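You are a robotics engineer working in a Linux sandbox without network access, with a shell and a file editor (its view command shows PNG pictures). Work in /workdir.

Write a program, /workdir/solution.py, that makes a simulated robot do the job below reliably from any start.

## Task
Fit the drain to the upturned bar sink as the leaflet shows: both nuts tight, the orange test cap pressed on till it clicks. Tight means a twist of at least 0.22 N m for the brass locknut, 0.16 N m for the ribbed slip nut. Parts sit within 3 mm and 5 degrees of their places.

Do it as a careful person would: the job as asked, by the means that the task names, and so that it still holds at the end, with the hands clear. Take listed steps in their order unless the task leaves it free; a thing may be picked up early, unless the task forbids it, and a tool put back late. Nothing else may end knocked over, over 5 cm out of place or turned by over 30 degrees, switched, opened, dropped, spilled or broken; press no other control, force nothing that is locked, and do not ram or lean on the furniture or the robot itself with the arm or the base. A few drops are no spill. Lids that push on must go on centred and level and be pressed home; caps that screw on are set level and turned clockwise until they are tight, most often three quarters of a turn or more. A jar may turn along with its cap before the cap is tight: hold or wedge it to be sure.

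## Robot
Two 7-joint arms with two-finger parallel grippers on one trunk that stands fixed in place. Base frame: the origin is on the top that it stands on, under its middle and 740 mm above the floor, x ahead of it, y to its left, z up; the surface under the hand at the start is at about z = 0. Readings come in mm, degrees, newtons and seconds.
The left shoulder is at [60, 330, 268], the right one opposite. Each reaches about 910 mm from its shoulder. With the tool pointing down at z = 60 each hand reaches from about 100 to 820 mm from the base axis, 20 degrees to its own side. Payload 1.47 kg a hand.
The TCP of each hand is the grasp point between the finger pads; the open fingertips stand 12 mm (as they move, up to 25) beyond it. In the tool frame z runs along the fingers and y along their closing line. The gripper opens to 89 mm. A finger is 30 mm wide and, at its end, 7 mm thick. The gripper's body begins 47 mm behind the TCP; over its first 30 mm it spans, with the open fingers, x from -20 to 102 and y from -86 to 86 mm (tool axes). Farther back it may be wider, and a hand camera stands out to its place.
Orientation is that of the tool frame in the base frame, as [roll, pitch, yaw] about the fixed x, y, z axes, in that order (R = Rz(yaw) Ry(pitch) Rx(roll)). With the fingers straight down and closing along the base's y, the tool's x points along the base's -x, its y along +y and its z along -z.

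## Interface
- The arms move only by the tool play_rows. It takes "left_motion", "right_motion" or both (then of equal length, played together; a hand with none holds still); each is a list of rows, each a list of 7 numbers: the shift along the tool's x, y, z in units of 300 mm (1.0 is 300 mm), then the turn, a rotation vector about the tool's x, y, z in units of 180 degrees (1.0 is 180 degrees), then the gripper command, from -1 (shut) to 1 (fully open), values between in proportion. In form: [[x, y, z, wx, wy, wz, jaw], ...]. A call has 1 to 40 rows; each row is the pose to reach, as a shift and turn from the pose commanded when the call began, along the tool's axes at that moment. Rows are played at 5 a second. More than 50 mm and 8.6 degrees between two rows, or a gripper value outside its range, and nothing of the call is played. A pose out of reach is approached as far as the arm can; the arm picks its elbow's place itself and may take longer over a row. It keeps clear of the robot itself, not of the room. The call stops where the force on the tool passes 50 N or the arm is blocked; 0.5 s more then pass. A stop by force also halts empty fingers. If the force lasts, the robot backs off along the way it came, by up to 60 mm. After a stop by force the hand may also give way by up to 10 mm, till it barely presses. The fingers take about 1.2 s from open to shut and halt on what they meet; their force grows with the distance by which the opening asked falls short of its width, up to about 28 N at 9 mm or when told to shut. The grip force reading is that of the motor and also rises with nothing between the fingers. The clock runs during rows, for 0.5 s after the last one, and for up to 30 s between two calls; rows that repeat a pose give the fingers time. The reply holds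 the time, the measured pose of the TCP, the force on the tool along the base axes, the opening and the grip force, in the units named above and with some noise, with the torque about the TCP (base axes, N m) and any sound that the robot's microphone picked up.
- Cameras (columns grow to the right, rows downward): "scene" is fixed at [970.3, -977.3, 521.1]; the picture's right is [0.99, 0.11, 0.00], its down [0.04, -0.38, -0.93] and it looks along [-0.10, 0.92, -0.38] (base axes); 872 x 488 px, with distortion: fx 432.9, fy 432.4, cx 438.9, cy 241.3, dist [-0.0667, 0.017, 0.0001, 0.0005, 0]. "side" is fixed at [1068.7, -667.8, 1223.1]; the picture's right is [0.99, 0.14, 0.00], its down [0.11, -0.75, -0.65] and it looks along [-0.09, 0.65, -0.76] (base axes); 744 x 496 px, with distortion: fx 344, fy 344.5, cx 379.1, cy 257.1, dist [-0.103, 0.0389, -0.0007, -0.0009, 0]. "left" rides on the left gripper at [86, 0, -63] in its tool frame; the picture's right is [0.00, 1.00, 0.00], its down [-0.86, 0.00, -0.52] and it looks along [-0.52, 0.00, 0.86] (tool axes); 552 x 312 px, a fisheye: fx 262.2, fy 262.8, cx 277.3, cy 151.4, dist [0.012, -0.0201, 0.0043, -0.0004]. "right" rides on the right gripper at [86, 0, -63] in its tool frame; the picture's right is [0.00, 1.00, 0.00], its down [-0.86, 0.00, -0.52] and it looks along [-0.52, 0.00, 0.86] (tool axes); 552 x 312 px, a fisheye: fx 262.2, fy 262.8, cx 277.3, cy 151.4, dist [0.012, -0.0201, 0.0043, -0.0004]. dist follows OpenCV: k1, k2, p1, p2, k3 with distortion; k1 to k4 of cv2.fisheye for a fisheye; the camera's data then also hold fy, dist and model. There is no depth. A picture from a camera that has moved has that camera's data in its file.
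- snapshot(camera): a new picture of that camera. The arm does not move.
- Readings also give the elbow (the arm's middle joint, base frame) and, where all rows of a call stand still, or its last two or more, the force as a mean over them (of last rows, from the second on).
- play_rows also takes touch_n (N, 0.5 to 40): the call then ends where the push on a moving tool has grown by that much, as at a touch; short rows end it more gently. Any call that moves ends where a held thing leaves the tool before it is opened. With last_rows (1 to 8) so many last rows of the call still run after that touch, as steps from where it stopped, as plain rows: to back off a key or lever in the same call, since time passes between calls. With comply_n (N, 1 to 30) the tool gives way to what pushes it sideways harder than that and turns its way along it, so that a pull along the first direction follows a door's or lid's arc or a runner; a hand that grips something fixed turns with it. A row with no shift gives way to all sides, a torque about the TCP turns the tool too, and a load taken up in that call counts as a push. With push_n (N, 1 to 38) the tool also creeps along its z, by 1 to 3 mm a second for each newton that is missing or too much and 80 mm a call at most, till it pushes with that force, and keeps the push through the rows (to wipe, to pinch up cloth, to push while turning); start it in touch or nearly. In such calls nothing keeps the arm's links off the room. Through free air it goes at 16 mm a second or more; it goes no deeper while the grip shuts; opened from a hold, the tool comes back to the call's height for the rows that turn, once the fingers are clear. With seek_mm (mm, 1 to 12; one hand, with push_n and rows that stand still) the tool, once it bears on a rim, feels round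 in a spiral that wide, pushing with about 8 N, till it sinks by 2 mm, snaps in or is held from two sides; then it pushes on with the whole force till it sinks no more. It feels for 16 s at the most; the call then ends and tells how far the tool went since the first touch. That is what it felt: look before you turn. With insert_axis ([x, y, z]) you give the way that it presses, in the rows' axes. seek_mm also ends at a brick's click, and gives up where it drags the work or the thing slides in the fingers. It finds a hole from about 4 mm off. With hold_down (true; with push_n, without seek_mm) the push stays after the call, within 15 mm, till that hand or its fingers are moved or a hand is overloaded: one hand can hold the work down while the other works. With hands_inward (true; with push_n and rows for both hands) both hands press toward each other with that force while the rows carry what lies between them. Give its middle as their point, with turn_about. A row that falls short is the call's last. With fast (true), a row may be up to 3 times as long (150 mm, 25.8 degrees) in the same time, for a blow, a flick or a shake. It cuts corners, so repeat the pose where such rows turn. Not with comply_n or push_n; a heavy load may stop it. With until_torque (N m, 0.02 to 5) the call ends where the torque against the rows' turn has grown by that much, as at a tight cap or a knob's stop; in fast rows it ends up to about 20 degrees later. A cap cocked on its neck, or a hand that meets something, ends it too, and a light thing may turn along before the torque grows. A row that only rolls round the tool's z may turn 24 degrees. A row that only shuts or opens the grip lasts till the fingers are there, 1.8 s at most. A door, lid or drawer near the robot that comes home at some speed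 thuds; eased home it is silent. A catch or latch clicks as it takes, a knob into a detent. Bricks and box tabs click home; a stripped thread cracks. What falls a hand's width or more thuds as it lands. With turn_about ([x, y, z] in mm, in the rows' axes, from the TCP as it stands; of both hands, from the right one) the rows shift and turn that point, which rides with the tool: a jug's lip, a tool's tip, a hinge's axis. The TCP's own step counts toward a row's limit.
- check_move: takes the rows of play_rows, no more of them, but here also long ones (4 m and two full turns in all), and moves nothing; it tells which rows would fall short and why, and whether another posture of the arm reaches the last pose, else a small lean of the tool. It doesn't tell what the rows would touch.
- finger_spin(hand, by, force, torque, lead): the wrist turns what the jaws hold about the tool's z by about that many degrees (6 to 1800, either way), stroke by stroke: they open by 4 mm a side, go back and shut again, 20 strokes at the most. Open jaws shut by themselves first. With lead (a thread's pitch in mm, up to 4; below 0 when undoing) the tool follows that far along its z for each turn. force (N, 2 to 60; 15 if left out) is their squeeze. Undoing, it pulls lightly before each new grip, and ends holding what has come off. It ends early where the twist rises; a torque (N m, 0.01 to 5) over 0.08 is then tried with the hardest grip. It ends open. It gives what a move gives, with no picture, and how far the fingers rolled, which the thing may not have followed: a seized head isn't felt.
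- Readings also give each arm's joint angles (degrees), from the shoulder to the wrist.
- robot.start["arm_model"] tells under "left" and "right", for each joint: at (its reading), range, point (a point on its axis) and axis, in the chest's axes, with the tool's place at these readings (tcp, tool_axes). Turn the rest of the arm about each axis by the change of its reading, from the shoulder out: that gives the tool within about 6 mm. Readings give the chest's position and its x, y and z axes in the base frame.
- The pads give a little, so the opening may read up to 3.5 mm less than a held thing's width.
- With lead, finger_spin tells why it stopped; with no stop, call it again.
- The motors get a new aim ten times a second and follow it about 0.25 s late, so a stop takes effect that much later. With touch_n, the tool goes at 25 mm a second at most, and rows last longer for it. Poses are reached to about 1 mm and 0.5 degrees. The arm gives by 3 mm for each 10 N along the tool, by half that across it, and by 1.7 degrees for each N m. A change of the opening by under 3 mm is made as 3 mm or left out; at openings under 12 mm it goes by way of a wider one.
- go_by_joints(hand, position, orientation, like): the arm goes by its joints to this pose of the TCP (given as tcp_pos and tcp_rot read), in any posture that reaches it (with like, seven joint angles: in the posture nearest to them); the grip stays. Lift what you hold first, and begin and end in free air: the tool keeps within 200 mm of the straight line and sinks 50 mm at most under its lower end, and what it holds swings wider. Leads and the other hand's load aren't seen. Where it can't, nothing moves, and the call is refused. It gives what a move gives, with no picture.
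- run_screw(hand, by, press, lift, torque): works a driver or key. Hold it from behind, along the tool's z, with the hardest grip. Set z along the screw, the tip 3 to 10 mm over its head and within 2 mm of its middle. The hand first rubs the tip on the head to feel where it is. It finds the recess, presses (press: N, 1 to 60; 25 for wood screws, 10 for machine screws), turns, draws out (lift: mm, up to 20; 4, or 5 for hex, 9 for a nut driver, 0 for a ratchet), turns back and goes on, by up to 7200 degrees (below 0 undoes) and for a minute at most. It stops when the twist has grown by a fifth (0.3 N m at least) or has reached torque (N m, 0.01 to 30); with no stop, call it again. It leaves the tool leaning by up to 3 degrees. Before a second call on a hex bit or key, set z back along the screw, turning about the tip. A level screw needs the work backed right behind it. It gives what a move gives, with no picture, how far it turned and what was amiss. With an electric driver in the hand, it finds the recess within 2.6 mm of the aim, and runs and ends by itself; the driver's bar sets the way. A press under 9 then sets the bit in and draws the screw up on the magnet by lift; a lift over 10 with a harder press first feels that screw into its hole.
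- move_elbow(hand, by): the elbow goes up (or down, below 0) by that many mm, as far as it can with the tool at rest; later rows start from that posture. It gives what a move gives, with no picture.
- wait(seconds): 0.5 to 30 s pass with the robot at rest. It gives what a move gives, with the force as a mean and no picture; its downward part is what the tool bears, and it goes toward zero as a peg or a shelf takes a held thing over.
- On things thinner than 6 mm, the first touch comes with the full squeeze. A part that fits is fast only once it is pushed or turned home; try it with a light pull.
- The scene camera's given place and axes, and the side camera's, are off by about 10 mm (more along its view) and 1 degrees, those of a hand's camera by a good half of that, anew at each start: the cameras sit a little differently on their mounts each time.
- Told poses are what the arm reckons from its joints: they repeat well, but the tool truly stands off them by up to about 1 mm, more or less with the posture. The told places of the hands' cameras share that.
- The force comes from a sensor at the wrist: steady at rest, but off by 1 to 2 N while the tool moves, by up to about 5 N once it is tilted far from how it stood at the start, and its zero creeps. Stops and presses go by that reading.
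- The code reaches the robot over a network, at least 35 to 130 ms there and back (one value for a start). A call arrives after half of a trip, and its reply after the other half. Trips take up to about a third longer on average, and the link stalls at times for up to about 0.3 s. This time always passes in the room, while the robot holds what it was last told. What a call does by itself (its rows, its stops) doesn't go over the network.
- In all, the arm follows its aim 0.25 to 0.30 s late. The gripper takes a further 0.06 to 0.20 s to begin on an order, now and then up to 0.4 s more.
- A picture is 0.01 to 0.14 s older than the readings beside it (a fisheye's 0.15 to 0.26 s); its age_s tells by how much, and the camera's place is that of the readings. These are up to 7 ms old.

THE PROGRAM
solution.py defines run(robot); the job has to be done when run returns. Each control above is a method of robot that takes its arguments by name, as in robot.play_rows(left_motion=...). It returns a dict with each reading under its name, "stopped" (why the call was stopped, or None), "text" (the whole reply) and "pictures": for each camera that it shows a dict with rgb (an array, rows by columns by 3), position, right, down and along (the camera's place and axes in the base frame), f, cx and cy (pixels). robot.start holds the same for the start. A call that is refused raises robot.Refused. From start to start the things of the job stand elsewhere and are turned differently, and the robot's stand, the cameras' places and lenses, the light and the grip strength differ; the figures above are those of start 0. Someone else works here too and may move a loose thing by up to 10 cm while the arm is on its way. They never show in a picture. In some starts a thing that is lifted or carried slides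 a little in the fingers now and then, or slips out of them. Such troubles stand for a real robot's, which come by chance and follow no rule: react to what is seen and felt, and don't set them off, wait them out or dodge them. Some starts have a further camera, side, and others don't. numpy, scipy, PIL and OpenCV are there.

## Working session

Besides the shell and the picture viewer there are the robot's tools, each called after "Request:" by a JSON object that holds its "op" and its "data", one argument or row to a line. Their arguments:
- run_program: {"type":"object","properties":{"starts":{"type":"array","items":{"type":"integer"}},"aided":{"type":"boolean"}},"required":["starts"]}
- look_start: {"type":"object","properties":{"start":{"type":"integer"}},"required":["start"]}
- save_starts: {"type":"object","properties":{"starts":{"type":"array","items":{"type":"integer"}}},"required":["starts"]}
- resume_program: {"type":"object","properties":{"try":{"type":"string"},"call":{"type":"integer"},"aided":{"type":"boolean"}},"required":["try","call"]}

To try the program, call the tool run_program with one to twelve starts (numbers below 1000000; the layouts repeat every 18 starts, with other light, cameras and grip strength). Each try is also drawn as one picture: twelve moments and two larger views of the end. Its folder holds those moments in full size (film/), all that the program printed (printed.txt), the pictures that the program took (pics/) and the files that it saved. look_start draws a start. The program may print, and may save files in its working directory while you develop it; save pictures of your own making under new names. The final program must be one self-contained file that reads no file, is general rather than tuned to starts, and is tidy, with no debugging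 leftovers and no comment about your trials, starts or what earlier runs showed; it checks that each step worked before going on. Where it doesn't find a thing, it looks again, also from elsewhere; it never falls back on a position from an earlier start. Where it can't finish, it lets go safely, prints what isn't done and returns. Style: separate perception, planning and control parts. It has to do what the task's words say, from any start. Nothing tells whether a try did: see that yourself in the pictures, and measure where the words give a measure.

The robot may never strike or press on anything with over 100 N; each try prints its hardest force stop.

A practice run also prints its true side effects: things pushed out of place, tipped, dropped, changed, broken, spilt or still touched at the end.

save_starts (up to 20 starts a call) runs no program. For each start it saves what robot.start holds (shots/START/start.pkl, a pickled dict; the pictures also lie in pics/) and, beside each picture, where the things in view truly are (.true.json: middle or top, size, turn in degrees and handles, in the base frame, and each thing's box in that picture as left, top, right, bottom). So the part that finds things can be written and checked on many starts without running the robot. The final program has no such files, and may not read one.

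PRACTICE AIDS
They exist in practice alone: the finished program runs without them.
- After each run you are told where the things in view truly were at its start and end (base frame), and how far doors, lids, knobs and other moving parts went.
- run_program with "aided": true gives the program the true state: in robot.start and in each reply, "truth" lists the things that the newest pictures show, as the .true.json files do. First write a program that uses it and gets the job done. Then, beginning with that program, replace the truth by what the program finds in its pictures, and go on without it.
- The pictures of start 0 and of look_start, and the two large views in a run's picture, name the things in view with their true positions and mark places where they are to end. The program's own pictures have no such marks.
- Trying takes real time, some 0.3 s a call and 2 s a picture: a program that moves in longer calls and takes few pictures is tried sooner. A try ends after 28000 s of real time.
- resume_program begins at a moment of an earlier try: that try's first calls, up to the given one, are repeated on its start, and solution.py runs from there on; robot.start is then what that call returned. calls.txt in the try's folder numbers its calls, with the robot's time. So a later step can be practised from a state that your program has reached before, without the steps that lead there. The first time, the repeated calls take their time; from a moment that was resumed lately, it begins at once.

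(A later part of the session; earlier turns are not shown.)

```bash
cd /workdir && ls src dev | head -80 && wc -l src/* && cat dev/mk.sh && grep -n "FLAT_FRICTION_RING\|as_it_lies\|leans\|aside\|overlap" src/*
```

```text
dev:
aid.py
aid2.py
arm.py
b1.py
b2.py
b3.py
b4.py
b5.py
b6.py
b7.py
b8.py
ba.py
bak
base.py
calls.py
cam.py
cont.py
cont.sh
crop.py
drops.py
ed.py
exp.sh
f1.py
f2.py
f3.py
f4.py
f5.py
f6.py
f7.py
fake.py
g1.py
g2.py
g3.py
g4.py
g5.py
g6.py
g7.py
g8.py
gbj.py
get.py
h1.py
h2.py
h3.py
h4.py
h5.py
h6.py
h7.py
lib.py
mk.sh
mont.py
mount_l0.npy
mount_r0.npy
mounts.pkl
mp.py
mq.py
ov_arm.py
pm.py
rehearse2.py
res.py
slides.py
sum.py
t1.py
t2.py
t3.py
t4.py
trace.py
v.py
v1.py
v2.py
wrapl.py
x1.py
x2.py
x3.py
x4.py
x5.py
x5lib.py
x6.py
x7.py
x8.py
    69 src/a_geom.py
   313 src/b_parts.py
   199 src/c_view.py
   105 src/c_workplace.py
   131 src/c_x_find.py
   134 src/c_y_close.py
   279 src/d_kin.py
   252 src/e_plan.py
   294 src/f_grasp.py
   122 src/g_arm.py
   142 src/h_mover.py
   182 src/i_scout.py
   504 src/j_fitter.py
   135 src/k_job.py
  2861 total
#!/bin/bash
cat src/[a-y]_*.py "$@" > solution.py
src/b_parts.py:233:    overlap: tuple        # how far the fingertips reach past the band: wanted, and at least
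src/b_parts.py:241:    aside: float = 7.0    # how far from the pads' middle it may be held
src/b_parts.py:242:    leans: tuple = (0, 12, -12, 24, -24, 36, -36)  # of the fingers that take it
src/b_parts.py:261:    overlap: float  # how far the fingertips reach past the nut's middle
src/b_parts.py:280:    width=11, overlap=(6.0, -1.0), release=(139, 152), rest=102, seat=102, offset=24.2, play=1.4)
src/b_parts.py:283:    width=60, overlap=(7.0, -1.0), release=(111, 124), rest=105, seat=105)
src/b_parts.py:284:FLAT_FRICTION_RING = replace(FRICTION_RING, aside=15.0, leans=(36, -36))
src/b_parts.py:287:    width=57, overlap=(6.5, 0.0), release=(116, 124), rest=120.5, seat=111.5)
src/b_parts.py:292:    width=38, overlap=(2.7, 0.5), release=(139, 145), rest=141.25, seat=141.25, play=1.2)
src/b_parts.py:296:    width=32, overlap=(14.0, -2.0), release=(177.5, 182.5), rest=180, seat=180, band=20, flat=(0, 92.4, 180), play=1.4)
src/b_parts.py:300:    width=50, overlap=(5.5, -1.0), release=(150, 200), rest=149, seat=140)
src/b_parts.py:304:    width=39, overlap=(6.0, -2.0), release=(210, 217), rest=213, seat=212)
src/b_parts.py:306:THREADS = {LOCKNUT: Thread(twist=0.42, enough=0.28, lean=0, overlap=3.0, strokes=(270, 180, 90), pace=18),
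src/b_parts.py:307:           SLIP_NUT: Thread(twist=0.34, enough=0.215, lean=-38, overlap=8.0, strokes=(120, 90, 60), pace=6)}
src/c_y_close.py:91:    """The pose of a loose part from close views. It most likely lies flat on a level, or else leans on one."""
src/f_grasp.py:43:    lacking = (part.overlap[1] + 1.2) * -axes[2, 2] - room
src/f_grasp.py:45:    aside = np.clip(lacking / abs(slope), 0, part.aside) if by_corner else 0.0
src/f_grasp.py:46:    overlap = min(part.overlap[0], (room + aside * abs(slope)) / -axes[2, 2])
src/f_grasp.py:47:    return Pose(band - axes @ vec(-aside * np.sign(slope), 0, fingertip(part.width) - overlap), axes), overlap
src/f_grasp.py:67:    for yaw, lean in itertools.product(yaws, part.leans):
src/f_grasp.py:89:            tool, overlap = grasp_pose(part, pose.drawn_back(shift), axes, floor)
src/f_grasp.py:95:            if overlap >= part.overlap[1] and gap > 1.5:
src/f_grasp.py:97:                options.append(Option(cost + drawbacks, poses, overlap - part.overlap[1]))
src/f_grasp.py:147:        tool = Pose(pose.place(part.band * UP) - axes[:, 2] * (fingertip(part.width) - part.overlap[0]), axes)
src/f_grasp.py:215:    return Pose(nut - axes[:, 2] * (fingertip(part.width) - thread.overlap), axes)
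src/j_fitter.py:25:        cell, views, part = self.cell, [], self.as_it_lies(part)
src/j_fitter.py:35:            part = self.as_it_lies(part)
src/j_fitter.py:54:    def as_it_lies(self, part):
src/j_fitter.py:61:        return FLAT_FRICTION_RING if self.lies_flat(part) else FRICTION_RING
src/j_fitter.py:128:        """Draw a ring that is held by its wall aside till the inner finger clears the rail, and take it lower down."""
src/j_fitter.py:281:            aside = Pose(goal.centre + turn(UP, bearing(goal.axes[:, 1]) + 90) @ offset, goal.axes)
src/j_fitter.py:282:            arm.move(Pose(at_height(aside.centre, arm.aim.centre[2]), goal.axes))
src/j_fitter.py:283:            if not arm.feel(aside) and part is LOCKNUT:
```

```bash
cd /workdir && cat src/b_parts* && cat src/f_grasp*
```

```text
# ----------------------------------------------------------------------------------------------------------------------
# Models: solids, poses, and the measures of the parts
# ----------------------------------------------------------------------------------------------------------------------

class Shape:
    """A solid of revolution. The profile (radius, height) runs anticlockwise; `flats` makes the outside a polygon."""
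    CELL = 0.2

    def __init__(self, profile, flats=0):
        self.profile, self.flats = np.array(profile, float), flats
        self.radius = self.profile[:, 0].max()
        self.low, self.high = self.profile[:, 1].min(), self.profile[:, 1].max()
        along = unit(np.roll(self.profile, -1, axis=0) - self.profile)
        self.normals = np.column_stack([along[:, 1], -along[:, 0]])
        rows, columns = int((self.high - self.low) / self.CELL) + 3, int(self.radius / self.CELL) + 3
        self.section = np.zeros((rows, columns), np.uint8)
        cv2.fillPoly(self.section, [np.round((self.profile - (0, self.low)) / self.CELL + (0, 1)).astype(np.int32)], 1)
        self.section = ndimage.binary_erosion(self.section)

    def contains(self, points):
        column = np.hypot(points[..., 0], points[..., 1]) / self.CELL + 0.5
        row = (points[..., 2] - self.low) / self.CELL + 1.5
        rows, columns = self.section.shape
        return self.section[np.clip(row, 0, rows - 1).astype(int), np.minimum(column, columns - 1).astype(int)]

    def hides(self, points, eye):
        """Whether the solid stands between each point and the eye, all in its own frame."""
        ray = unit(eye - points)
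        middle = vec(0, 0, (self.low + self.high) / 2)
        reach = np.hypot(self.radius, (self.high - self.low) / 2)
        depths = np.sum((middle - points) * ray, axis=1)[:, None] + np.arange(-reach, reach, 0.9)
        return np.any(self.contains(points[:, None] + ray[:, None] * depths[..., None]) & (depths > 0.6), axis=1)

    def lowest(self, pose):
        radii, heights = self.profile.T
        return pose.centre[2] + np.min(heights * pose.axis[2] - radii * np.hypot(*pose.axis[:2]))

    def bounds(self, pose):
        half = vec(self.radius, self.radius, (self.high - self.low) / 2)
        return Block(pose.place(vec(0, 0, (self.high + self.low) / 2)), half, pose.axes, cylinder=True)

    def ring(self, radius, height, angles):
        """Points round the axis and the level directions that the surface faces there."""
        facing = angles
        if self.flats and radius == self.radius:
            pitch = 2 * np.pi / self.flats
            facing = (np.floor(angles / pitch) + 0.5) * pitch
            radius = radius / np.cos(angles - facing)
        points = np.column_stack([radius * np.cos(angles), radius * np.sin(angles), np.full(len(angles), height)])
        return points, np.column_stack([np.cos(facing), np.sin(facing), np.zeros(len(angles))])

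    def depth_in(self, pose, blocks):
        """How deep the solid would reach into the blocks."""
        rims = np.vstack([self.ring(radius, height, np.radians(np.arange(0, 360, 15)))[0]
                          for radius, height in self.profile])
        return max(0.0, *(-block.distance(pose.place(rims)).min() for block in blocks))

    def edges(self, eye):
        """Edges seen from the eye: points, tangents, and the outward direction where they end the silhouette."""
        found = []
        angles = np.radians(np.arange(3.75, 360, 7.5))
        for i, (radius, height) in enumerate(self.profile):
            if radius > 0:
                points, out = self.ring(radius, height, angles)
                before, after = (out * n[0] + UP * n[1] for n in self.normals[[i - 1, i]])
                seen = [np.sum((eye - points) * n, axis=1) > 0 for n in (before, after)]
                outward = (before + after) * (seen[0] != seen[1])[:, None]
                found.append([a[seen[0] | seen[1]] for a in (points, np.cross(UP, out), outward)])
            next_radius, next_height = self.profile[(i + 1) % len(self.profile)]
            distance = np.hypot(eye[0], eye[1])
            if not self.flats and radius == next_radius and next_height - height > 4 and distance > 1.2 * radius:
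                grazing = np.arctan2(eye[1], eye[0]) + np.arccos(radius / distance) * vec(-1, 1)
                for level in np.arange(height + 1.5, next_height - 1, 2.0):
                    points, out = self.ring(radius, level, grazing)
                    found.append([points, np.tile(UP, (2, 1)), out])
        points, tangents, outward = (np.vstack(column) for column in zip(*found))
        seen = ~self.hides(points, eye)
        return points[seen], tangents[seen], outward[seen]

    def surface(self, eye):
        """Points spread over the outer faces that the eye sees."""
        found = []
        angles = np.radians(np.arange(7.5, 360, 15))
        for a, b, normal in zip(self.profile, np.roll(self.profile, -1, axis=0), self.normals):
            count = int(np.linalg.norm(b - a) / 8) + 1
            if normal[0] > -0.5 and np.linalg.norm(b - a) > 1.9:
                for t in (np.arange(count) + 0.5) / count:
                    points, out = self.ring(*(a + (b - a) * t), angles)
                    found.append(points[np.sum(unit(eye - points) * (out * normal[0] + UP * normal[1]), axis=1) > 0.3])
        points = np.vstack(found)
        return points[~self.hides(points, eye)]


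@dataclass
class Pose:
    """Where a part is: its middle, and its axes as columns (the third points up once it is fitted)."""
    centre: np.ndarray
    axes: np.ndarray = field(default_factory=lambda: np.eye(3))

    @property
    def axis(self):
        return self.axes[:, 2]

    @property
    def tilt(self):
        return float(np.degrees(np.arccos(np.clip(self.axis[2], -1, 1))))

    def place(self, points):
        return points @ self.axes.T + self.centre

    def local(self, points):
        return (points - self.centre) @ self.axes

    def nudged(self, change, axes=np.eye(3)):
        """Shifted by the first three numbers and turned by the last three (degrees), both along the given axes."""
        return Pose(self.centre + axes @ change[:3], turn(axes @ change[3:6]) @ self.axes)

    def raised(self, height):
        return Pose(self.centre + height * UP, self.axes)

    def drawn_back(self, distance):
        return Pose(self.centre - distance * self.axis, self.axes)

    def reversed(self):
        """Turned end for end about the upright."""
        return Pose(self.centre, turn(UP, 180) @ self.axes)

    def turned_over(self):
        return Pose(self.centre, self.axes * vec(1, -1, -1))

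    def tilted_to(self, tilt):
        return Pose(self.centre, turn(heading(bearing(self.axis) + 90), tilt - self.tilt) @ self.axes)

    def within(self, frame):
        return Pose(frame.local(self.centre), frame.axes.T @ self.axes)

    def carried_by(self, frame):
        return Pose(frame.place(self.centre), frame.axes @ self.axes)

    def carrier(self, pose):
        """The frame that carries this pose to the given one."""
        return Pose(np.zeros(3)).within(self).carried_by(pose)


class Assembly:
    """Shapes that move as one, each with its pose in the assembly's frame."""

    def __init__(self, members):
        self.members = members

    def edges(self, eye):
        found = []
        for shape, pose in self.members:
            points, tangents, outward = shape.edges(pose.local(eye))
            points = pose.place(points)
            hidden = [other.hides(at.local(points), at.local(eye)) for other, at in self.members if other is not shape]
            seen = ~np.any([np.zeros(len(points)), *hidden], axis=0)
            found.append((points[seen], tangents[seen] @ pose.axes.T, outward[seen] @ pose.axes.T))
        return tuple(np.vstack(column) for column in zip(*found))


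@dataclass
class Block:
    """An obstacle: a box, or an upright cylinder in that box, whose faces are pushed out by `radius`."""
    centre: np.ndarray
    half: np.ndarray
    axes: np.ndarray = field(default_factory=lambda: np.eye(3))
    radius: float = 0.0
    cylinder: bool = False

    @staticmethod
    def capsule(a, b, radius):
        a, b = np.asarray(a, float), np.asarray(b, float)
        return Block((a + b) / 2, vec(0, 0, np.linalg.norm(b - a) / 2), frame_on(unit(b - a)), radius)

    def distance(self, points):
        local = np.abs((points - self.centre) @ self.axes)
        if self.cylinder:
            local[..., :2] = np.linalg.norm(local[..., :2], axis=-1, keepdims=True) * vec(1, 0)
        d = local - self.half
        return np.linalg.norm(np.maximum(d, 0.0), axis=-1) + np.minimum(d.max(axis=-1), 0.0) - self.radius

    def hides(self, points, eye):
        """Whether the line from the eye to each point passes through the block's bounding box."""
        start, rays, half = (eye - self.centre) @ self.axes, (points - eye) @ self.axes + 1e-9, self.half + self.radius
        near, far = (-np.sign(rays) * half - start) / rays, (np.sign(rays) * half - start) / rays
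        return np.maximum(near.max(axis=-1), 0.0) < np.minimum(far.min(axis=-1), 1.0)


class Sheet:
    """A flat convex polygon, its corners anticlockwise from above, with points spread along its border."""

    def __init__(self, corners, spacing):
        corners = np.array(corners, float)
        sides = list(zip(corners, np.roll(corners, -1, axis=0)))
        shares = [(np.arange(n) + 0.5) / n for n in (int(np.linalg.norm(b - a) / spacing) + 1 for a, b in sides)]
        self.points = np.vstack([a + (b - a) * t[:, None] for (a, b), t in zip(sides, shares)])
        self.tangents = np.vstack([np.tile(unit(b - a), (len(t), 1)) for (a, b), t in zip(sides, shares)])
        self.outward = np.cross(self.tangents, unit(np.cross(corners[1] - corners[0], corners[2] - corners[1])))

    def edges(self, eye):
        return self.points, self.tangents, self.outward


def fingertip(opening):
    """How far the fingertips stand beyond the TCP: they swing on 55 mm links."""
    return np.sqrt(55.0 ** 2 - (opening / 2 - 9.0) ** 2) - 30.0


def finger_balls(opening):
    """Centres (tool frame) and radii of spheres that fill the fingers and their links."""
    tip, balls = fingertip(opening), []
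    for side, x in itertools.product((-1, 1), (-11, -4, 4, 11)):
        balls += [(x, side * (opening / 2 + r), tip - back, r)
                  for back, r in ((3.5, 3.5), (9, 4), (15, 4.5), (22, 5), (30, 6), (40, 7))]
        balls += [(x / 2, side * (opening / 2 + out), tip - back, 12) for out, back in ((14, 50), (20, 64))]
    balls = np.array(balls)
    return balls[:, :3], balls[:, 3]


def ring_shape(inner, outer, height, flats=0):
    return Shape([(inner, -height / 2), (outer, -height / 2), (outer, height / 2), (inner, height / 2)], flats)


@dataclass(eq=False)
class Part:
    name: str
    colour: str
    shape: Shape
    width: float          # across the fingers
    overlap: tuple        # how far the fingertips reach past the band: wanted, and at least
    release: tuple        # heights of its middle between which it may be let go on the spigot
    rest: float           # height of its middle once it has been let go there
    seat: float           # height of its middle once it is fitted
    band: float = 0.0     # where the pads hold it, above its middle
    offset: float = 0.0   # of the fingers from its axis, where it is taken by its wall
    flat: tuple = (0, 180)  # tilts at which it lies on a flat top
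    play: float = 0.75    # how far off the middle it still goes on
    aside: float = 7.0    # how far from the pads' middle it may be held
    leans: tuple = (0, 12, -12, 24, -24, 36, -36)  # of the fingers that take it

    def __eq__(self, other):
        return isinstance(other, Part) and self.name == other.name

    def __hash__(self):
        return hash(self.name)

    def flattened(self, pose):
        """The nearest pose in which it can lie on a flat top."""
        return pose.tilted_to(min(self.flat, key=lambda tilt: abs(tilt - pose.tilt)))


@dataclass
class Thread:
    """How a nut is screwed down."""
    twist: float    # N m that it is tightened to; well over what the job asks, since the reading is noisy
    enough: float   # N m that will do where the fingers slip or the sink turns along before that
    lean: float     # of the tool, to keep the palm off what stands above the nut
    overlap: float  # how far the fingertips reach past the nut's middle
    strokes: tuple  # degrees that one stroke may turn, the best first
    pace: float     # degrees a row
    pitch: float = 2.15


LEAFLET_HALF, LEAFLET_HEIGHT, LEAFLET_BACK, LEAFLET_FRONT = 210.0, 265.0, -53.0, 96.0
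LEAFLET = Sheet([(LEAFLET_FRONT, -LEAFLET_HALF, 0), (LEAFLET_FRONT, LEAFLET_HALF, 0),
                 (LEAFLET_BACK, LEAFLET_HALF, LEAFLET_HEIGHT), (LEAFLET_BACK, -LEAFLET_HALF, LEAFLET_HEIGHT)], 14)
BENCH_DEPTH, BENCH_WIDTH = 795.0, 1215.0
BENCH = Sheet([(0, 0, 0), (-BENCH_DEPTH, 0, 0), (-BENCH_DEPTH, -BENCH_WIDTH, 0), (0, -BENCH_WIDTH, 0)], 30)
SINK_RIM = Sheet([(135, -120, 2), (135, 120, 2), (120, 135, 2), (-120, 135, 2), (-135, 120, 2), (-135, -120, 2),
                  (-120, -135, 2), (120, -135, 2)], 22)
SPIGOT = Shape([(15.15, -43.7), (22.9, -40), (22.9, -24.3), (19.2, -20.3),
                (19.2, -11.9), (19.65, -11.9), (19.65, 0), (15.15, 0)])
SPIGOT_TOP, BOWL_TOP, BOWL_HALF, RIM_HALF = 140.0, 100.0, 115.0, 135.0

GASKET = Part(
    "rubber gasket", "black", ring_shape(23.6, 29.8, 4),
    width=11, overlap=(6.0, -1.0), release=(139, 152), rest=102, seat=102, offset=24.2, play=1.4)
FRICTION_RING = Part(
    "friction ring", "red", ring_shape(23.5, 29.8, 2),
    width=60, overlap=(7.0, -1.0), release=(111, 124), rest=105, seat=105)
FLAT_FRICTION_RING = replace(FRICTION_RING, aside=15.0, leans=(36, -36))
LOCKNUT = Part(
    "locknut", "brass", ring_shape(23.05, 28.5, 10.8, flats=8),
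    width=57, overlap=(6.5, 0.0), release=(116, 124), rest=120.5, seat=111.5)
WASHER = Part(
    "tailpiece washer", "white",
    Shape([(10.8, -6.25), (12.3, -6.25), (13.7, -4.6), (13.7, -1.2), (19, -1.2),
           (19, 1.2), (13.7, 1.2), (13.7, 4.6), (12.3, 6.25), (10.8, 6.25)]),
    width=38, overlap=(2.7, 0.5), release=(139, 145), rest=141.25, seat=141.25, play=1.2)
TAILPIECE = Part(
    "tailpiece", "brass",
    Shape([(14.5, -37.5), (18.9, -37.5), (18.9, -36.5), (15.75, -36.5), (15.75, 37.5), (14.5, 37.5)]),
    width=32, overlap=(14.0, -2.0), release=(177.5, 182.5), rest=180, seat=180, band=20, flat=(0, 92.4, 180), play=1.4)
SLIP_NUT = Part(
    "slip nut", "white",
    Shape([(22.2, -9.1), (23.7, -9.1), (23.7, 8.5), (16.45, 8.5), (16.45, 5.6), (22.2, 5.6)]),
    width=50, overlap=(5.5, -1.0), release=(150, 200), rest=149, seat=140)
CAP = Part(
    "test cap", "orange",
    Shape([(16.5, -9.7), (19.75, -9.7), (19.75, 8.3), (18, 10.3), (0, 10.3), (0, 7.5), (16.5, 7.5)]),
    width=39, overlap=(6.0, -2.0), release=(210, 217), rest=213, seat=212)
< truncated lines 305-336 >
...leaning(yaw + turned, lean + tipped)
        tool = Pose(target - axes @ (CAMERA_PLACE + distance * (1 - nearer) * CAMERA_AXIS), axes)
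        options.append(Option(0.3 * abs(turned) + 0.5 * abs(tipped) + 60 * nearer, [tool]))
    return options


def floor_under(part, pose):
    """Height that the fingertips may go down to beside a part; astride the rings' rails that is their board."""
    level = min(LEVELS, key=lambda height: abs(height - part.shape.lowest(pose)))
    return BOARD_TOP if level == RAIL_TOP and not part.offset else level


def grasp_pose(part, pose, axes, floor):
    """Tool pose that holds the part with this orientation, and how far the fingertips then reach past its band.

    Leaning fingers meet the floor with one corner; where that leaves too little hold, the part is taken nearer to it.
    """
    band, slope = pose.place(vec(0, 0, part.band)) + part.offset * axes[:, 1], axes[2, 0]
    corner = 15.0 * abs(slope) + (part.width / 2 + 7) * abs(axes[2, 1])
    room = band[2] - corner - floor - (0.6 if part.offset else 0.0 if part in RINGS else 1.5)
    lacking = (part.overlap[1] + 1.2) * -axes[2, 2] - room
    by_corner = abs(slope) > 0.15 and pose.tilt < 60 and not part.offset
    aside = np.clip(lacking / abs(slope), 0, part.aside) if by_corner else 0.0
    overlap = min(part.overlap[0], (room + aside * abs(slope)) / -axes[2, 2])
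    return Pose(band - axes @ vec(-aside * np.sign(slope), 0, fingertip(part.width) - overlap), axes), overlap


def lying_orientations(pose):
    """Tool orientations that close across a lying tube, at several angles to its axis, each with what it costs."""
    side = unit(np.cross(UP, pose.axis))
    for (slant, cost), flip in itertools.product(SLANTS, (1, -1)):
        down = turn(side, -slant) @ -pose.axis
        yield np.column_stack([np.cross(flip * side, down), flip * side, down]), cost


def upright_orientations(cell, part, pose, across):
    """Tool orientations whose closing line is square to the part's axis, each with what it costs.

    `across` is the bearing at which the fingers had best close, if there is one.
    """
    if part.shape.flats:
        yaws = bearing(pose.axes[:, 0]) + 22.5 + np.arange(0, 360, 45)
    else:
        yaws = np.arange(0, 360, 15) + (bearing((cell.board or cell.bench).axes[:, 0]) if across is None else across)
    for yaw, lean in itertools.product(yaws, part.leans):
        closing = unit(np.cross(-pose.axis, heading(yaw)))
        axes = np.column_stack([np.cross(closing, -pose.axis), closing, -pose.axis]) @ turn((0, lean, 0))
        askew = 0.0 if across is None else abs(wrap(yaw - 90 - across, 180))
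        if axes[2, 2] < -0.72 and askew < 28:
            yield axes, 0.9 * abs(lean) + 0.6 * askew + 40 * abs(closing[2])


def grasp_options(cell, part, across=None, failed=()):
    """Ways to take a loose part; those like the tool poses that have failed cost more.

    Where something is in the fingers' way, the tube is taken nearer to its flange.
    """
    shifts = (0, 15, 30) if part is TAILPIECE and cell.loose[part].tilt > 60 else (0,)
    pose, options = cell.loose[part], []
    lowest, pose = floor_under(part, pose), pose.turned_over() if pose.tilt > 120 else pose
    blocks = cell.part_blocks(but=part) + [cell.bowl(-10 if lowest == BOWL_TOP else 0)]
    if gap_xy(pose.centre, cell.sink.centre) > 12:
        blocks += [shape.bounds(at) for shape, at in cell.stack()]
    orientations = lying_orientations(pose) if pose.tilt > 60 else upright_orientations(cell, part, pose, across)
    for axes, cost in orientations:
        for shift, floor in itertools.product(shifts, sorted({lowest, max(lowest, BOARD_TOP)})):
            tool, overlap = grasp_pose(part, pose.drawn_back(shift), axes, floor)
            poses = [tool.drawn_back(distance) for distance in STANDOFFS] + [tool]
            near = blocks + (cell.board_blocks() if floor < BOARD_TOP else [])
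            gap = min(hand_gap(at, part.width + PRE_OPEN, near) for at in (poses[1], tool.drawn_back(25), tool))
            repeats = sum((axes[:, 1] @ other.axes[:, 1]) ** 4
                          for other in failed if gap_xy(other.centre, tool.centre) < 25)
            if overlap >= part.overlap[1] and gap > 1.5:
                drawbacks = max(15 - gap, 0) + 15 * (floor > lowest) + 1.2 * shift + 40 * repeats
                options.append(Option(cost + drawbacks, poses, overlap - part.overlap[1]))
                break
    return options


def drag_options(cell, part):
    """Ways to draw a part away from the bowl with a corner of the shut fingers: above, near, down and away."""
    pose, blocks, options = cell.loose[part], [cell.bowl(), *cell.part_blocks(but=part)], []
    local = cell.sink.local(pose.centre)[:2]
    if not 0 < np.abs(local).max() - BOWL_HALF < 70 or pose.centre[2] > 50:
        return []
    out = cell.sink.axes[:, :2] @ (np.sign(local) * (np.abs(local) == np.abs(local).max()))
    slack = max(part.shape.profile[:, 0].min() - 5, 0) if pose.tilt < 60 else 0.0
    for askew, lean in itertools.product((0, 20, -20, 40, -40), (-20, -28, 40, 48)):
        axes = leaning(bearing(out) + askew + 180 * (lean > 0), lean)
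        down = Pose(at_height(pose.centre, -3) - axes @ vec(-15 * np.sign(lean), 0, fingertip(0)), axes)
        near, away = down.raised(2 * pose.centre[2] + 12), Pose(down.centre + (DRAG + slack) * out, axes)
        gap = min(hand_gap(at, 0.0, blocks) for at in (near, down, away))
        if gap > 1.5:
            options.append(Option(0.2 * abs(askew) + max(15 - gap, 0), [near.drawn_back(130), near, down, away]))
    return options


def shove_options(cell, part):
    """Ways to push a ring on the spigot's top to the middle with the shut fingers: above, near, down and across."""
    ring, options = cell.fitted[part].centre, []
    way, height = unit(at_height(cell.sink.centre - ring, 0)), SPIGOT_TOP + 1.2 + fingertip(0)
    for angle in (0, 180, 25, -25, 155, -155):
        axes = pointing_down(bearing(way) + angle)
        down, across = (Pose(at_height(point, height), axes) for point in (ring - 4 * way, cell.sink.centre + 10 * way))
        options.append(Option(0.4 * abs(wrap(angle, 180)), [down.raised(70), down.raised(15), down, across]))
    return options


def offer_options(cell, held, side):
    """Ways to hold a part out to the hand on that side, top first and away from the stack."""
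    options = []
    for x, y, askew, roll in itertools.product((450, 550, 650), (-200, 0, 200), (0, -30, 30), range(0, 360, 45)):
        pose = Pose(vec(x, y, 330), frame_on(heading(90 * side + askew)) @ turn(UP, roll))
        if gap_xy(pose.centre, cell.sink.centre) > 110:
            options.append(Option(0.1 * abs(askew) + 0.02 * abs(y), [held.carrier(pose)]))
    return options


def takeover_options(part, pose, giver):
    """Ways to take a part from its top end, the fingers between those of the hand that gives it: far, and near."""
    options = []
    for flip, lean in itertools.product((1, -1), (0, 12, 24)):
        closing = flip * unit(np.cross(pose.axis, giver.axes[:, 1]))
        axes = np.column_stack([np.cross(closing, -pose.axis), closing, -pose.axis]) @ turn((0, lean, 0))
        tool = Pose(pose.place(part.band * UP) - axes[:, 2] * (fingertip(part.width) - part.overlap[0]), axes)
        options.append(Option(0.2 * lean, [tool.drawn_back(2 * HANDOVER_GAP), tool.drawn_back(HANDOVER_GAP)]))
    return options


def lay_down_options(cell, part, held, origin):
    """Ways to lay a part on the bare bench near where it lay, turned to any side."""
    lying, options = part.flattened(origin), []
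    rest = lying.centre[2] - part.shape.lowest(lying)
    for offset, angle in itertools.product(disc(380, 45), range(0, 360, 45)):
        pose = Pose(at_height(lying.centre + offset, rest), turn(UP, angle) @ lying.axes)
        if cell.is_free(pose.place(np.outer((-25, 0, 25), UP)), 42):
            tool = held.carrier(pose)
            options.append(Option(np.linalg.norm(offset) / 4, [tool.raised(110), tool.raised(15), tool]))
    return options


def tool_holding(held, centre, yaw):
    """Tool pose that puts a held part upright at `centre`, with the fingers closing along `yaw` - 90."""
    side = unit(vec(0, 1, 0) - held.axis * held.axis[1])
    axes = turn(UP, yaw) @ np.array([np.cross(held.axis, side), -side, held.axis])
    return Pose(centre - axes @ held.centre, axes)


def lowering(cell, part, held, target, yaw):
    """Tool poses that bring a held part down on the stack: high enough to see, just over the top, and at the lowest."""
    top, tips = cell.stack_top(), held.local(np.array([(x, 0, fingertip(part.width)) for x in (-15, 15)]))
    heights = top + 60 - part.shape.low, top + max(8 - part.shape.low, 6 - tips[:, 2].min()), part.release[0]
    over, near, down = (tool_holding(held, at_height(target, height), yaw) for height in heights)
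    palm = down.centre[2] + (PALM - 5) * -down.axis[2] - 20 * abs(down.axes[2, 0])
    return [over, near, down.raised(max(top - palm, 0.0) if part is SLIP_NUT else 0.0)]


def vantage(part, held, tool, point):
    """The nearest pose behind the given one from which the hand's camera sees the point past the held part."""
    back = -unit(at_height(tool.axis, 0))
    axes = turn(np.cross(back, UP), max(130 - tool.tilt, 0)) @ tool.axes
    for distance in range(0, 240, 15):
        at = Pose(tool.centre + distance * back, axes)
        hidden = part.shape.bounds(held.carried_by(at)).hides(point, at.place(CAMERA_PLACE))
        if not hidden and unit(at.local(point) - CAMERA_PLACE) @ CAMERA_AXIS > 0.9:
            return Pose(at.centre + min(distance, 25) * back, axes)
    return tool


def place_options(cell, part, held, failed_yaws=()):
    """Ways to put a held part on the stack. Their poses: where to look from, then those of the lowering."""
    top, options = at_height(cell.sink.centre, cell.stack_top()), []
    for yaw in range(0, 360, 30):
        poses = lowering(cell, part, held, top, yaw)
        repeats = sum(abs(wrap(yaw - failed)) < 50 for failed in failed_yaws)
        if hand_gap(poses[-1], part.width, [cell.bowl()]) > 0:
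            options.append(Option(20.0 * repeats, [vantage(part, held, poses[0], top), *poses]))
    return options


def probe_groups(part):
    """Where a part is tried round the aim, nearest first. Its place is less sure along the pads (x) than across."""
    grid = 1.7 * part.play * np.array([(i + j / 2, 0.866 * j, 0) for i, j in itertools.product(range(-7, 8), repeat=2)])
    far = np.linalg.norm(grid / vec(1.65, 1, 1), axis=1)
    grid, far = grid[np.argsort(far)], np.sort(far)
    return [grid[(far >= low) & (far < high)] for low, high in ((0, 0.1), (0, 1.5), (1.5, 2.5), (2.5, 3.4))]


def wrench_pose(part, nut, yaw):
    """Tool pose whose fingers hold a nut on the spigot."""
    thread = THREADS[part]
    axes = leaning(yaw, thread.lean)
    return Pose(nut - axes[:, 2] * (fingertip(part.width) - thread.overlap), axes)


def wrench_options(part, pose):
    """Ways to reach a nut and to turn it through a stroke. Their poses: far, near, holding, and along the stroke."""
    yaws = bearing(pose.axes[:, 0]) + 22.5 + np.arange(0, 360, 45) if part.shape.flats else np.arange(0, 360, 20)
    options = []
    for (rank, stroke), yaw in itertools.product(enumerate(THREADS[part].strokes), yaws):
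        arc = [wrench_pose(part, pose.centre, yaw - angle) for angle in np.arange(0, stroke + STROKE_RESERVE + 1, 30)]
        options.append(Option(12.0 * rank, [arc[0].drawn_back(100).raised(50), arc[0].drawn_back(55), *arc], stroke))
    return options


def press_options(top):
    """Shut fingertips straight down on a point: high above it, just above it, and pressing."""
    return [Option(0.0, [Pose(top + UP * (fingertip(0) + rise), pointing_down(yaw)) for rise in (70, 6, -15)])
            for yaw in range(0, 360, 30)]


def tamp_options(cell, part, askew):
    """Fingertips astride the spigot, over a ring that is hung up: above it, near it, and down in two stages.

    One finger is best over the ring's high side, or `askew` degrees round from there.
    """
    tips = [(TAMPS[0][0], SPIGOT_TOP + 45), (TAMPS[0][0], SPIGOT_TOP + 5)]
    tips += [(opening, max(lowest, part.rest + part.shape.high - 1)) for opening, lowest in TAMPS]
    options = []
    for angle in range(0, 360, 30):
        axes = pointing_down(bearing(cell.fitted[part].axis) + 90 + askew + angle)
        poses = [Pose(at_height(cell.sink.centre, z + fingertip(opening)), axes) for opening, z in tips]
        options.append(Option(0.4 * abs(wrap(angle, 180)), poses))
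    return options


def park_options(shoulder):
    """Places for an idle hand, out to its own side."""
    options = []
    for angle, reach in itertools.product((30, 10, 50, -10, -25), (480, 560)):
        yaw = np.sign(shoulder[1]) * angle
        tool = Pose(at_height(shoulder + reach * heading(yaw), 300), pointing_down(yaw))
        options.append(Option(0.2 * abs(angle - 30), [tool]))
    return options


def pinch_options(leaflet, shift):
    """Ways to pinch the leaflet's top edge and to slide it along that edge."""
    face, options = leaflet_face(leaflet), []
    for along, side, swing in itertools.product((-40, -100, -160), (90, -90), (0, 20, -20, 40, -40)):
        axes = face.axes @ turn(UP, side) @ turn((0, swing, 0))
        tool = Pose(face.place(vec(0, along, 18)) - fingertip(0) * axes[:, 2], axes)
        options.append(Option(0.15 * abs(swing), [tool.drawn_back(90), tool, Pose(tool.centre + shift, axes)]))
    return options


def is_hooked(cell, kin, posture):
    """Whether the arm reaches over the rod behind the bench, its elbow behind the rod and short of the free end."""
    rod = cell.rail(300.0)
    elbow = (kin.balls(posture[None])[0, kin.ball_link == 2][-1] - rod.centre) @ rod.axes
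    return kin.clearance(posture[None], [rod])[0] < 0 and elbow[0] < 0 and elbow[1] > 70 - rod.half[1]


def unhooking(posture):
    """Postures that lead the left arm's elbow round the rod's free end, leaning back while the shoulder swings."""
    return np.array([posture,
                     (min(posture[0], 0), -58, 0, 120, 0, 70, 0.8 * posture[6]),
                     (-72, -70, 0, 103, 0, 64, 0.4 * posture[6]),
                     (-105, -67, 15, 102, 0, 62, 0.2 * posture[6]),
                     (-110, -40, 70, 105, 10, 62, 0),
                     (-125, -22, 120, 105, 15, 60, 0)])


def leaflet_shift(cell, kin, route):
    """The least slide of the leaflet along its edge that takes it out of the route's way."""
    postures = evenly_spaced(route, 80)
    for distance in range(0, 200, 10):
        shift = -distance * cell.leaflet.axes[:, 1]
        moved = replace(cell, leaflet=Pose(cell.leaflet.centre + shift, cell.leaflet.axes))
        if kin.gaps(postures, moved.leaflet_blocks())[:, :-1].min() > 18:
            return shift
    raise Setback("the leaflet cannot be moved out of the left arm's way")
```

```bash
cd /workdir && sed -n 1,200p src/j_fitter.py
```

```text
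@dataclass
class Grasp:
    part: Part
    arm: Arm
    held: Pose    # the part in the tool frame
    origin: Pose  # where the part lay
    width: float
    failed_yaws: list = field(default_factory=list)


class Fitter:
    """The handwork: taking, placing, screwing down and pressing on."""
    MOST_TURNS, HARDEST_PRESS = 5.0, 44.0

    def __init__(self, mover, scout):
        self.mover, self.scout, self.cell = mover, scout, mover.cell
        self.grasp = None
        self.failed_grasps, self.placing_costs, self.last_seen = [], {}, {}
        self.tamp_angles = itertools.cycle((0, 0, 90, 45))

    def take(self, part, for_spigot=True):
        """Pick a part up, as a rule in such a way that it can go on the spigot."""
        cell, views, part = self.cell, [], self.as_it_lies(part)

        def surcharge(arm, option):
            return self.placing_cost(arm, part, cell.loose[part].within(option.poses[-1])) if for_spigot else 0.0

        self.last_seen[part] = cell.loose[part].centre
        across = bearing(cell.bench.axes[:, 0]) if self.on_rails(part) else None
        arm = self.go_to_part(part, across, surcharge)
        for _ in range(6):
            self.scout.look_closer(arm, part, views)
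            part = self.as_it_lies(part)
            across = rail_bearing(views[0], cell.loose[part]) - 90 if self.on_rails(part) else None
            option = self.nearby_grasp(arm, part, across, surcharge)
            if option is None:
                arm, views = self.go_to_part(part, across, surcharge), []
                continue
            was_near = np.linalg.norm(option.poses[1].centre - arm.tool.centre) < 8
            arm.grip(part.width + PRE_OPEN)
            arm.settle(option.poses[1])
            if was_near:
                return self.close_on(arm, part, option)
        raise Setback(f"the {part.name} is not seen in the same place twice")

    def on_rails(self, part):
        return part in RINGS and abs(part.shape.lowest(self.cell.loose[part]) - RAIL_TOP) < 5

    def lies_flat(self, part):
        return self.cell.loose[part].tilt < 8 and not self.on_rails(part)

    def as_it_lies(self, part):
        """The part with the grip that suits it.

        Flat on a top, the thin friction ring needs the corners of leaning fingers: their rounded ends ride up over it.
        """
        if part != FRICTION_RING:
            return part
        return FLAT_FRICTION_RING if self.lies_flat(part) else FRICTION_RING

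    def placing_cost(self, arm, part, held):
        """How awkward it is for the arm to bring the part to the spigot, held like that; endless where it cannot."""
        if held.tilt < (180 - WASHER_LEAN if part is WASHER else 95):
            return np.inf
        key = arm.name, part, round(bearing(held.axis[[0, 2]]) / 6)
        if key not in self.placing_costs:
            cost = self.mover.planner.least_cost(place_options(self.cell, part, held), [arm])
            self.placing_costs[key] = max(cost - 10, 0)
        return self.placing_costs[key]

    def can_place(self):
        return self.placing_cost(self.grasp.arm, self.grasp.part, self.grasp.held) < np.inf

    def go_to_part(self, part, across, surcharge):
        if part is TAILPIECE and self.cell.loose[part].tilt > 120:
            raise Setback(f"the {part.name} stands on its head")
        options = grasp_options(self.cell, part, across, self.failed_grasps)
        arm = self.mover.start(options, self.mover.arms, surcharge=surcharge).arm
        arm.grip(part.width + PRE_OPEN)
        return arm

    def nearby_grasp(self, arm, part, across, surcharge):
        """The best grasp that a short straight move leads to, or None."""
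        options, tool = grasp_options(self.cell, part, across, self.failed_grasps), arm.tool
        turns = [np.linalg.norm(turn_between(tool.axes, option.poses[1].axes)) for option in options]
        near = [Plan(option.cost + 0.8 * angle, arm, arm.posture, option) for option, angle in zip(options, turns)
                if angle < 35 and np.linalg.norm(np.cross(option.poses[1].centre - tool.centre, tool.axis)) < 45]
        clear = (plan for plan in sorted(near, key=lambda plan: plan.cost)
                 if self.mover.is_clear(arm, plan.option.poses[1:]))
        return next((plan.option for plan in surcharged(clear, surcharge)), None)

    def close_on(self, arm, part, option):
        """Go down round the part, grip it, lift it and see that it has come along."""
        pose, above, goal = self.cell.loose[part], arm.aim, option.poses[2]
        self.failed_grasps.append(goal)
        if arm.feel(goal.within(option.poses[1]).carried_by(above), step=3.0, force=4.0):
            arm.move(arm.aim.drawn_back(0.5))
            if (goal.centre - arm.tool.centre) @ goal.axis > option.scope + 1.0:
                arm.move(above)
                raise Setback(f"a finger met something beside the {part.name}")
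        if part in (GASKET, FRICTION_RING) and self.lies_flat(part):
            arm.grip(part.width + 6)
            arm.feel(arm.aim.raised(-4.0), force=2.5)  # a thin ring needs the fingertips right down on the top
        held = pose.within(arm.tool)
        self.shut_on(arm, part)
        if part.offset and self.on_rails(part):
            held = self.take_deeper(arm, part, held)
        self.failed_grasps.pop()
        centred = Pose(vec(held.centre[0], -part.offset, held.centre[2]), held.axes)
        self.grasp = Grasp(part, arm, centred, held.carried_by(arm.tool), arm.opening)
        del self.cell.loose[part]
        on_stack = gap_xy(pose.centre, self.cell.sink.centre) < 12
        arm.move(arm.aim.raised(max(25, on_stack * (self.cell.stack_top() + 10 - part.shape.lowest(pose)))), step=8.0)
        self.mover.move_clear(arm, [arm.aim.drawn_back(50), arm.aim.raised(30)])
        self.check_held(self.mover.look(arm))

    @staticmethod
    def shut_on(arm, part):
        arm.grip(0.0)
        if abs(arm.opening - part.width) > (6.0 if part.offset else 3.5):
            arm.grip(part.width + PRE_OPEN)
            arm.move(arm.aim.drawn_back(50))
            raise Setback(f"the fingers did not close on the {part.name}")

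    def take_deeper(self, arm, part, held):
        """Draw a ring that is held by its wall aside till the inner finger clears the rail, and take it lower down."""
        height = arm.tool.centre[2]
        arm.shift(14.0 * arm.tool.axes[:, 1] + 0.5 * UP, step=4.0)
        arm.grip(part.width + 6)
        arm.feel(arm.aim.raised(-6.0))
        self.shut_on(arm, part)
        return held.carried_by(arm.tool).raised(height - arm.tool.centre[2]).within(arm.tool)

    def sweep(self, options, dip=0.0):
        """Set the shut fingers down, draw them along and lift them off; returns the arm and the way they went."""
        plan = self.mover.start(options, self.mover.arms)
        arm, (_, near, down, away) = plan.arm, plan.option.poses
        arm.grip(0.0)
        arm.settle(near)
        arm.feel(down.within(near).carried_by(arm.aim))
        arm.feel(Pose(at_height(away.centre, arm.aim.centre[2] - dip), away.axes), step=3.0, force=10.0)
        arm.move(arm.aim.raised(60))
        return arm, unit(away.centre - down.centre)

    def drag_out(self, part):
        """Draw a part away from the bowl's wall with a corner of the shut fingers."""
        pose, (_, way) = self.cell.loose[part], self.sweep(drag_options(self.cell, part), dip=0.4)
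        self.cell.loose[part] = Pose(pose.centre + DRAG * way, pose.axes)

    def shove(self, part):
        """Push a ring that lies off the middle on the spigot's top till it drops over it."""
        arm, _ = self.sweep(shove_options(self.cell, part))
        arm.grip(75.0)
        self.scout.inspect(self.mover.look(arm), part, part.rest)

    def check_grip(self):
        """Feel that the part is still between the fingers. One that has gone is looked for below the hand first."""
        grasp = self.grasp
        if grasp and grasp.arm.opening < max(grasp.width - 6, 0.4 * grasp.width):
            self.grasp, self.last_seen[grasp.part] = None, grasp.arm.tool.centre
            self.cell.let_go.add(grasp.part)
            raise Setback(f"the {grasp.part.name} is not in the hand")

    def check_held(self, view):
        """See how the part now sits between the fingers."""
        self.check_grip()
        sighting = sight_held(self.grasp.part, view, self.grasp.held)
        if sighting.score > self.scout.HELD:
            self.grasp.held = sighting.pose.within(view.tool)

    def lay_ready(self):
        """Lay the held part down again, so placed and turned that it can be taken for the spigot."""
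        grasp = self.grasp

        def unless_handy(_, option):
            cell = replace(self.cell, loose={**self.cell.loose, grasp.part: grasp.held.carried_by(option.poses[-1])})
            options = [option for option in grasp_options(cell, grasp.part) if option.cost < 8]
            return 0.0 if self.mover.planner.least_cost(options, self.mover.arms) < 30 else np.inf

        self.set_down(lay_down_options(self.cell, grasp.part, grasp.held, grasp.origin), unless_handy)

    def hand_over(self):
        """Pass a part that lay the wrong way up to the other hand, which takes it from the right end."""
        mover, grasp = self.mover, self.grasp
        part, giver, taker = grasp.part, grasp.arm, mover.planner.other(grasp.arm)

        def takeovers(tool):
            return takeover_options(part, grasp.held.carried_by(tool), tool)

        def taking_cost(_, option):
            return mover.planner.least_cost(takeovers(option.poses[0]), [taker])

        def placing_cost(arm, option):
            return self.placing_cost(arm, part, grasp.held.carried_by(giver.tool).within(option.poses[1]))

        mover.park(taker)
        offers = offer_options(self.cell, grasp.held, np.sign(taker.kin.shoulder[1]))
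        mover.start(offers, [giver], surcharge=taking_cost)
```

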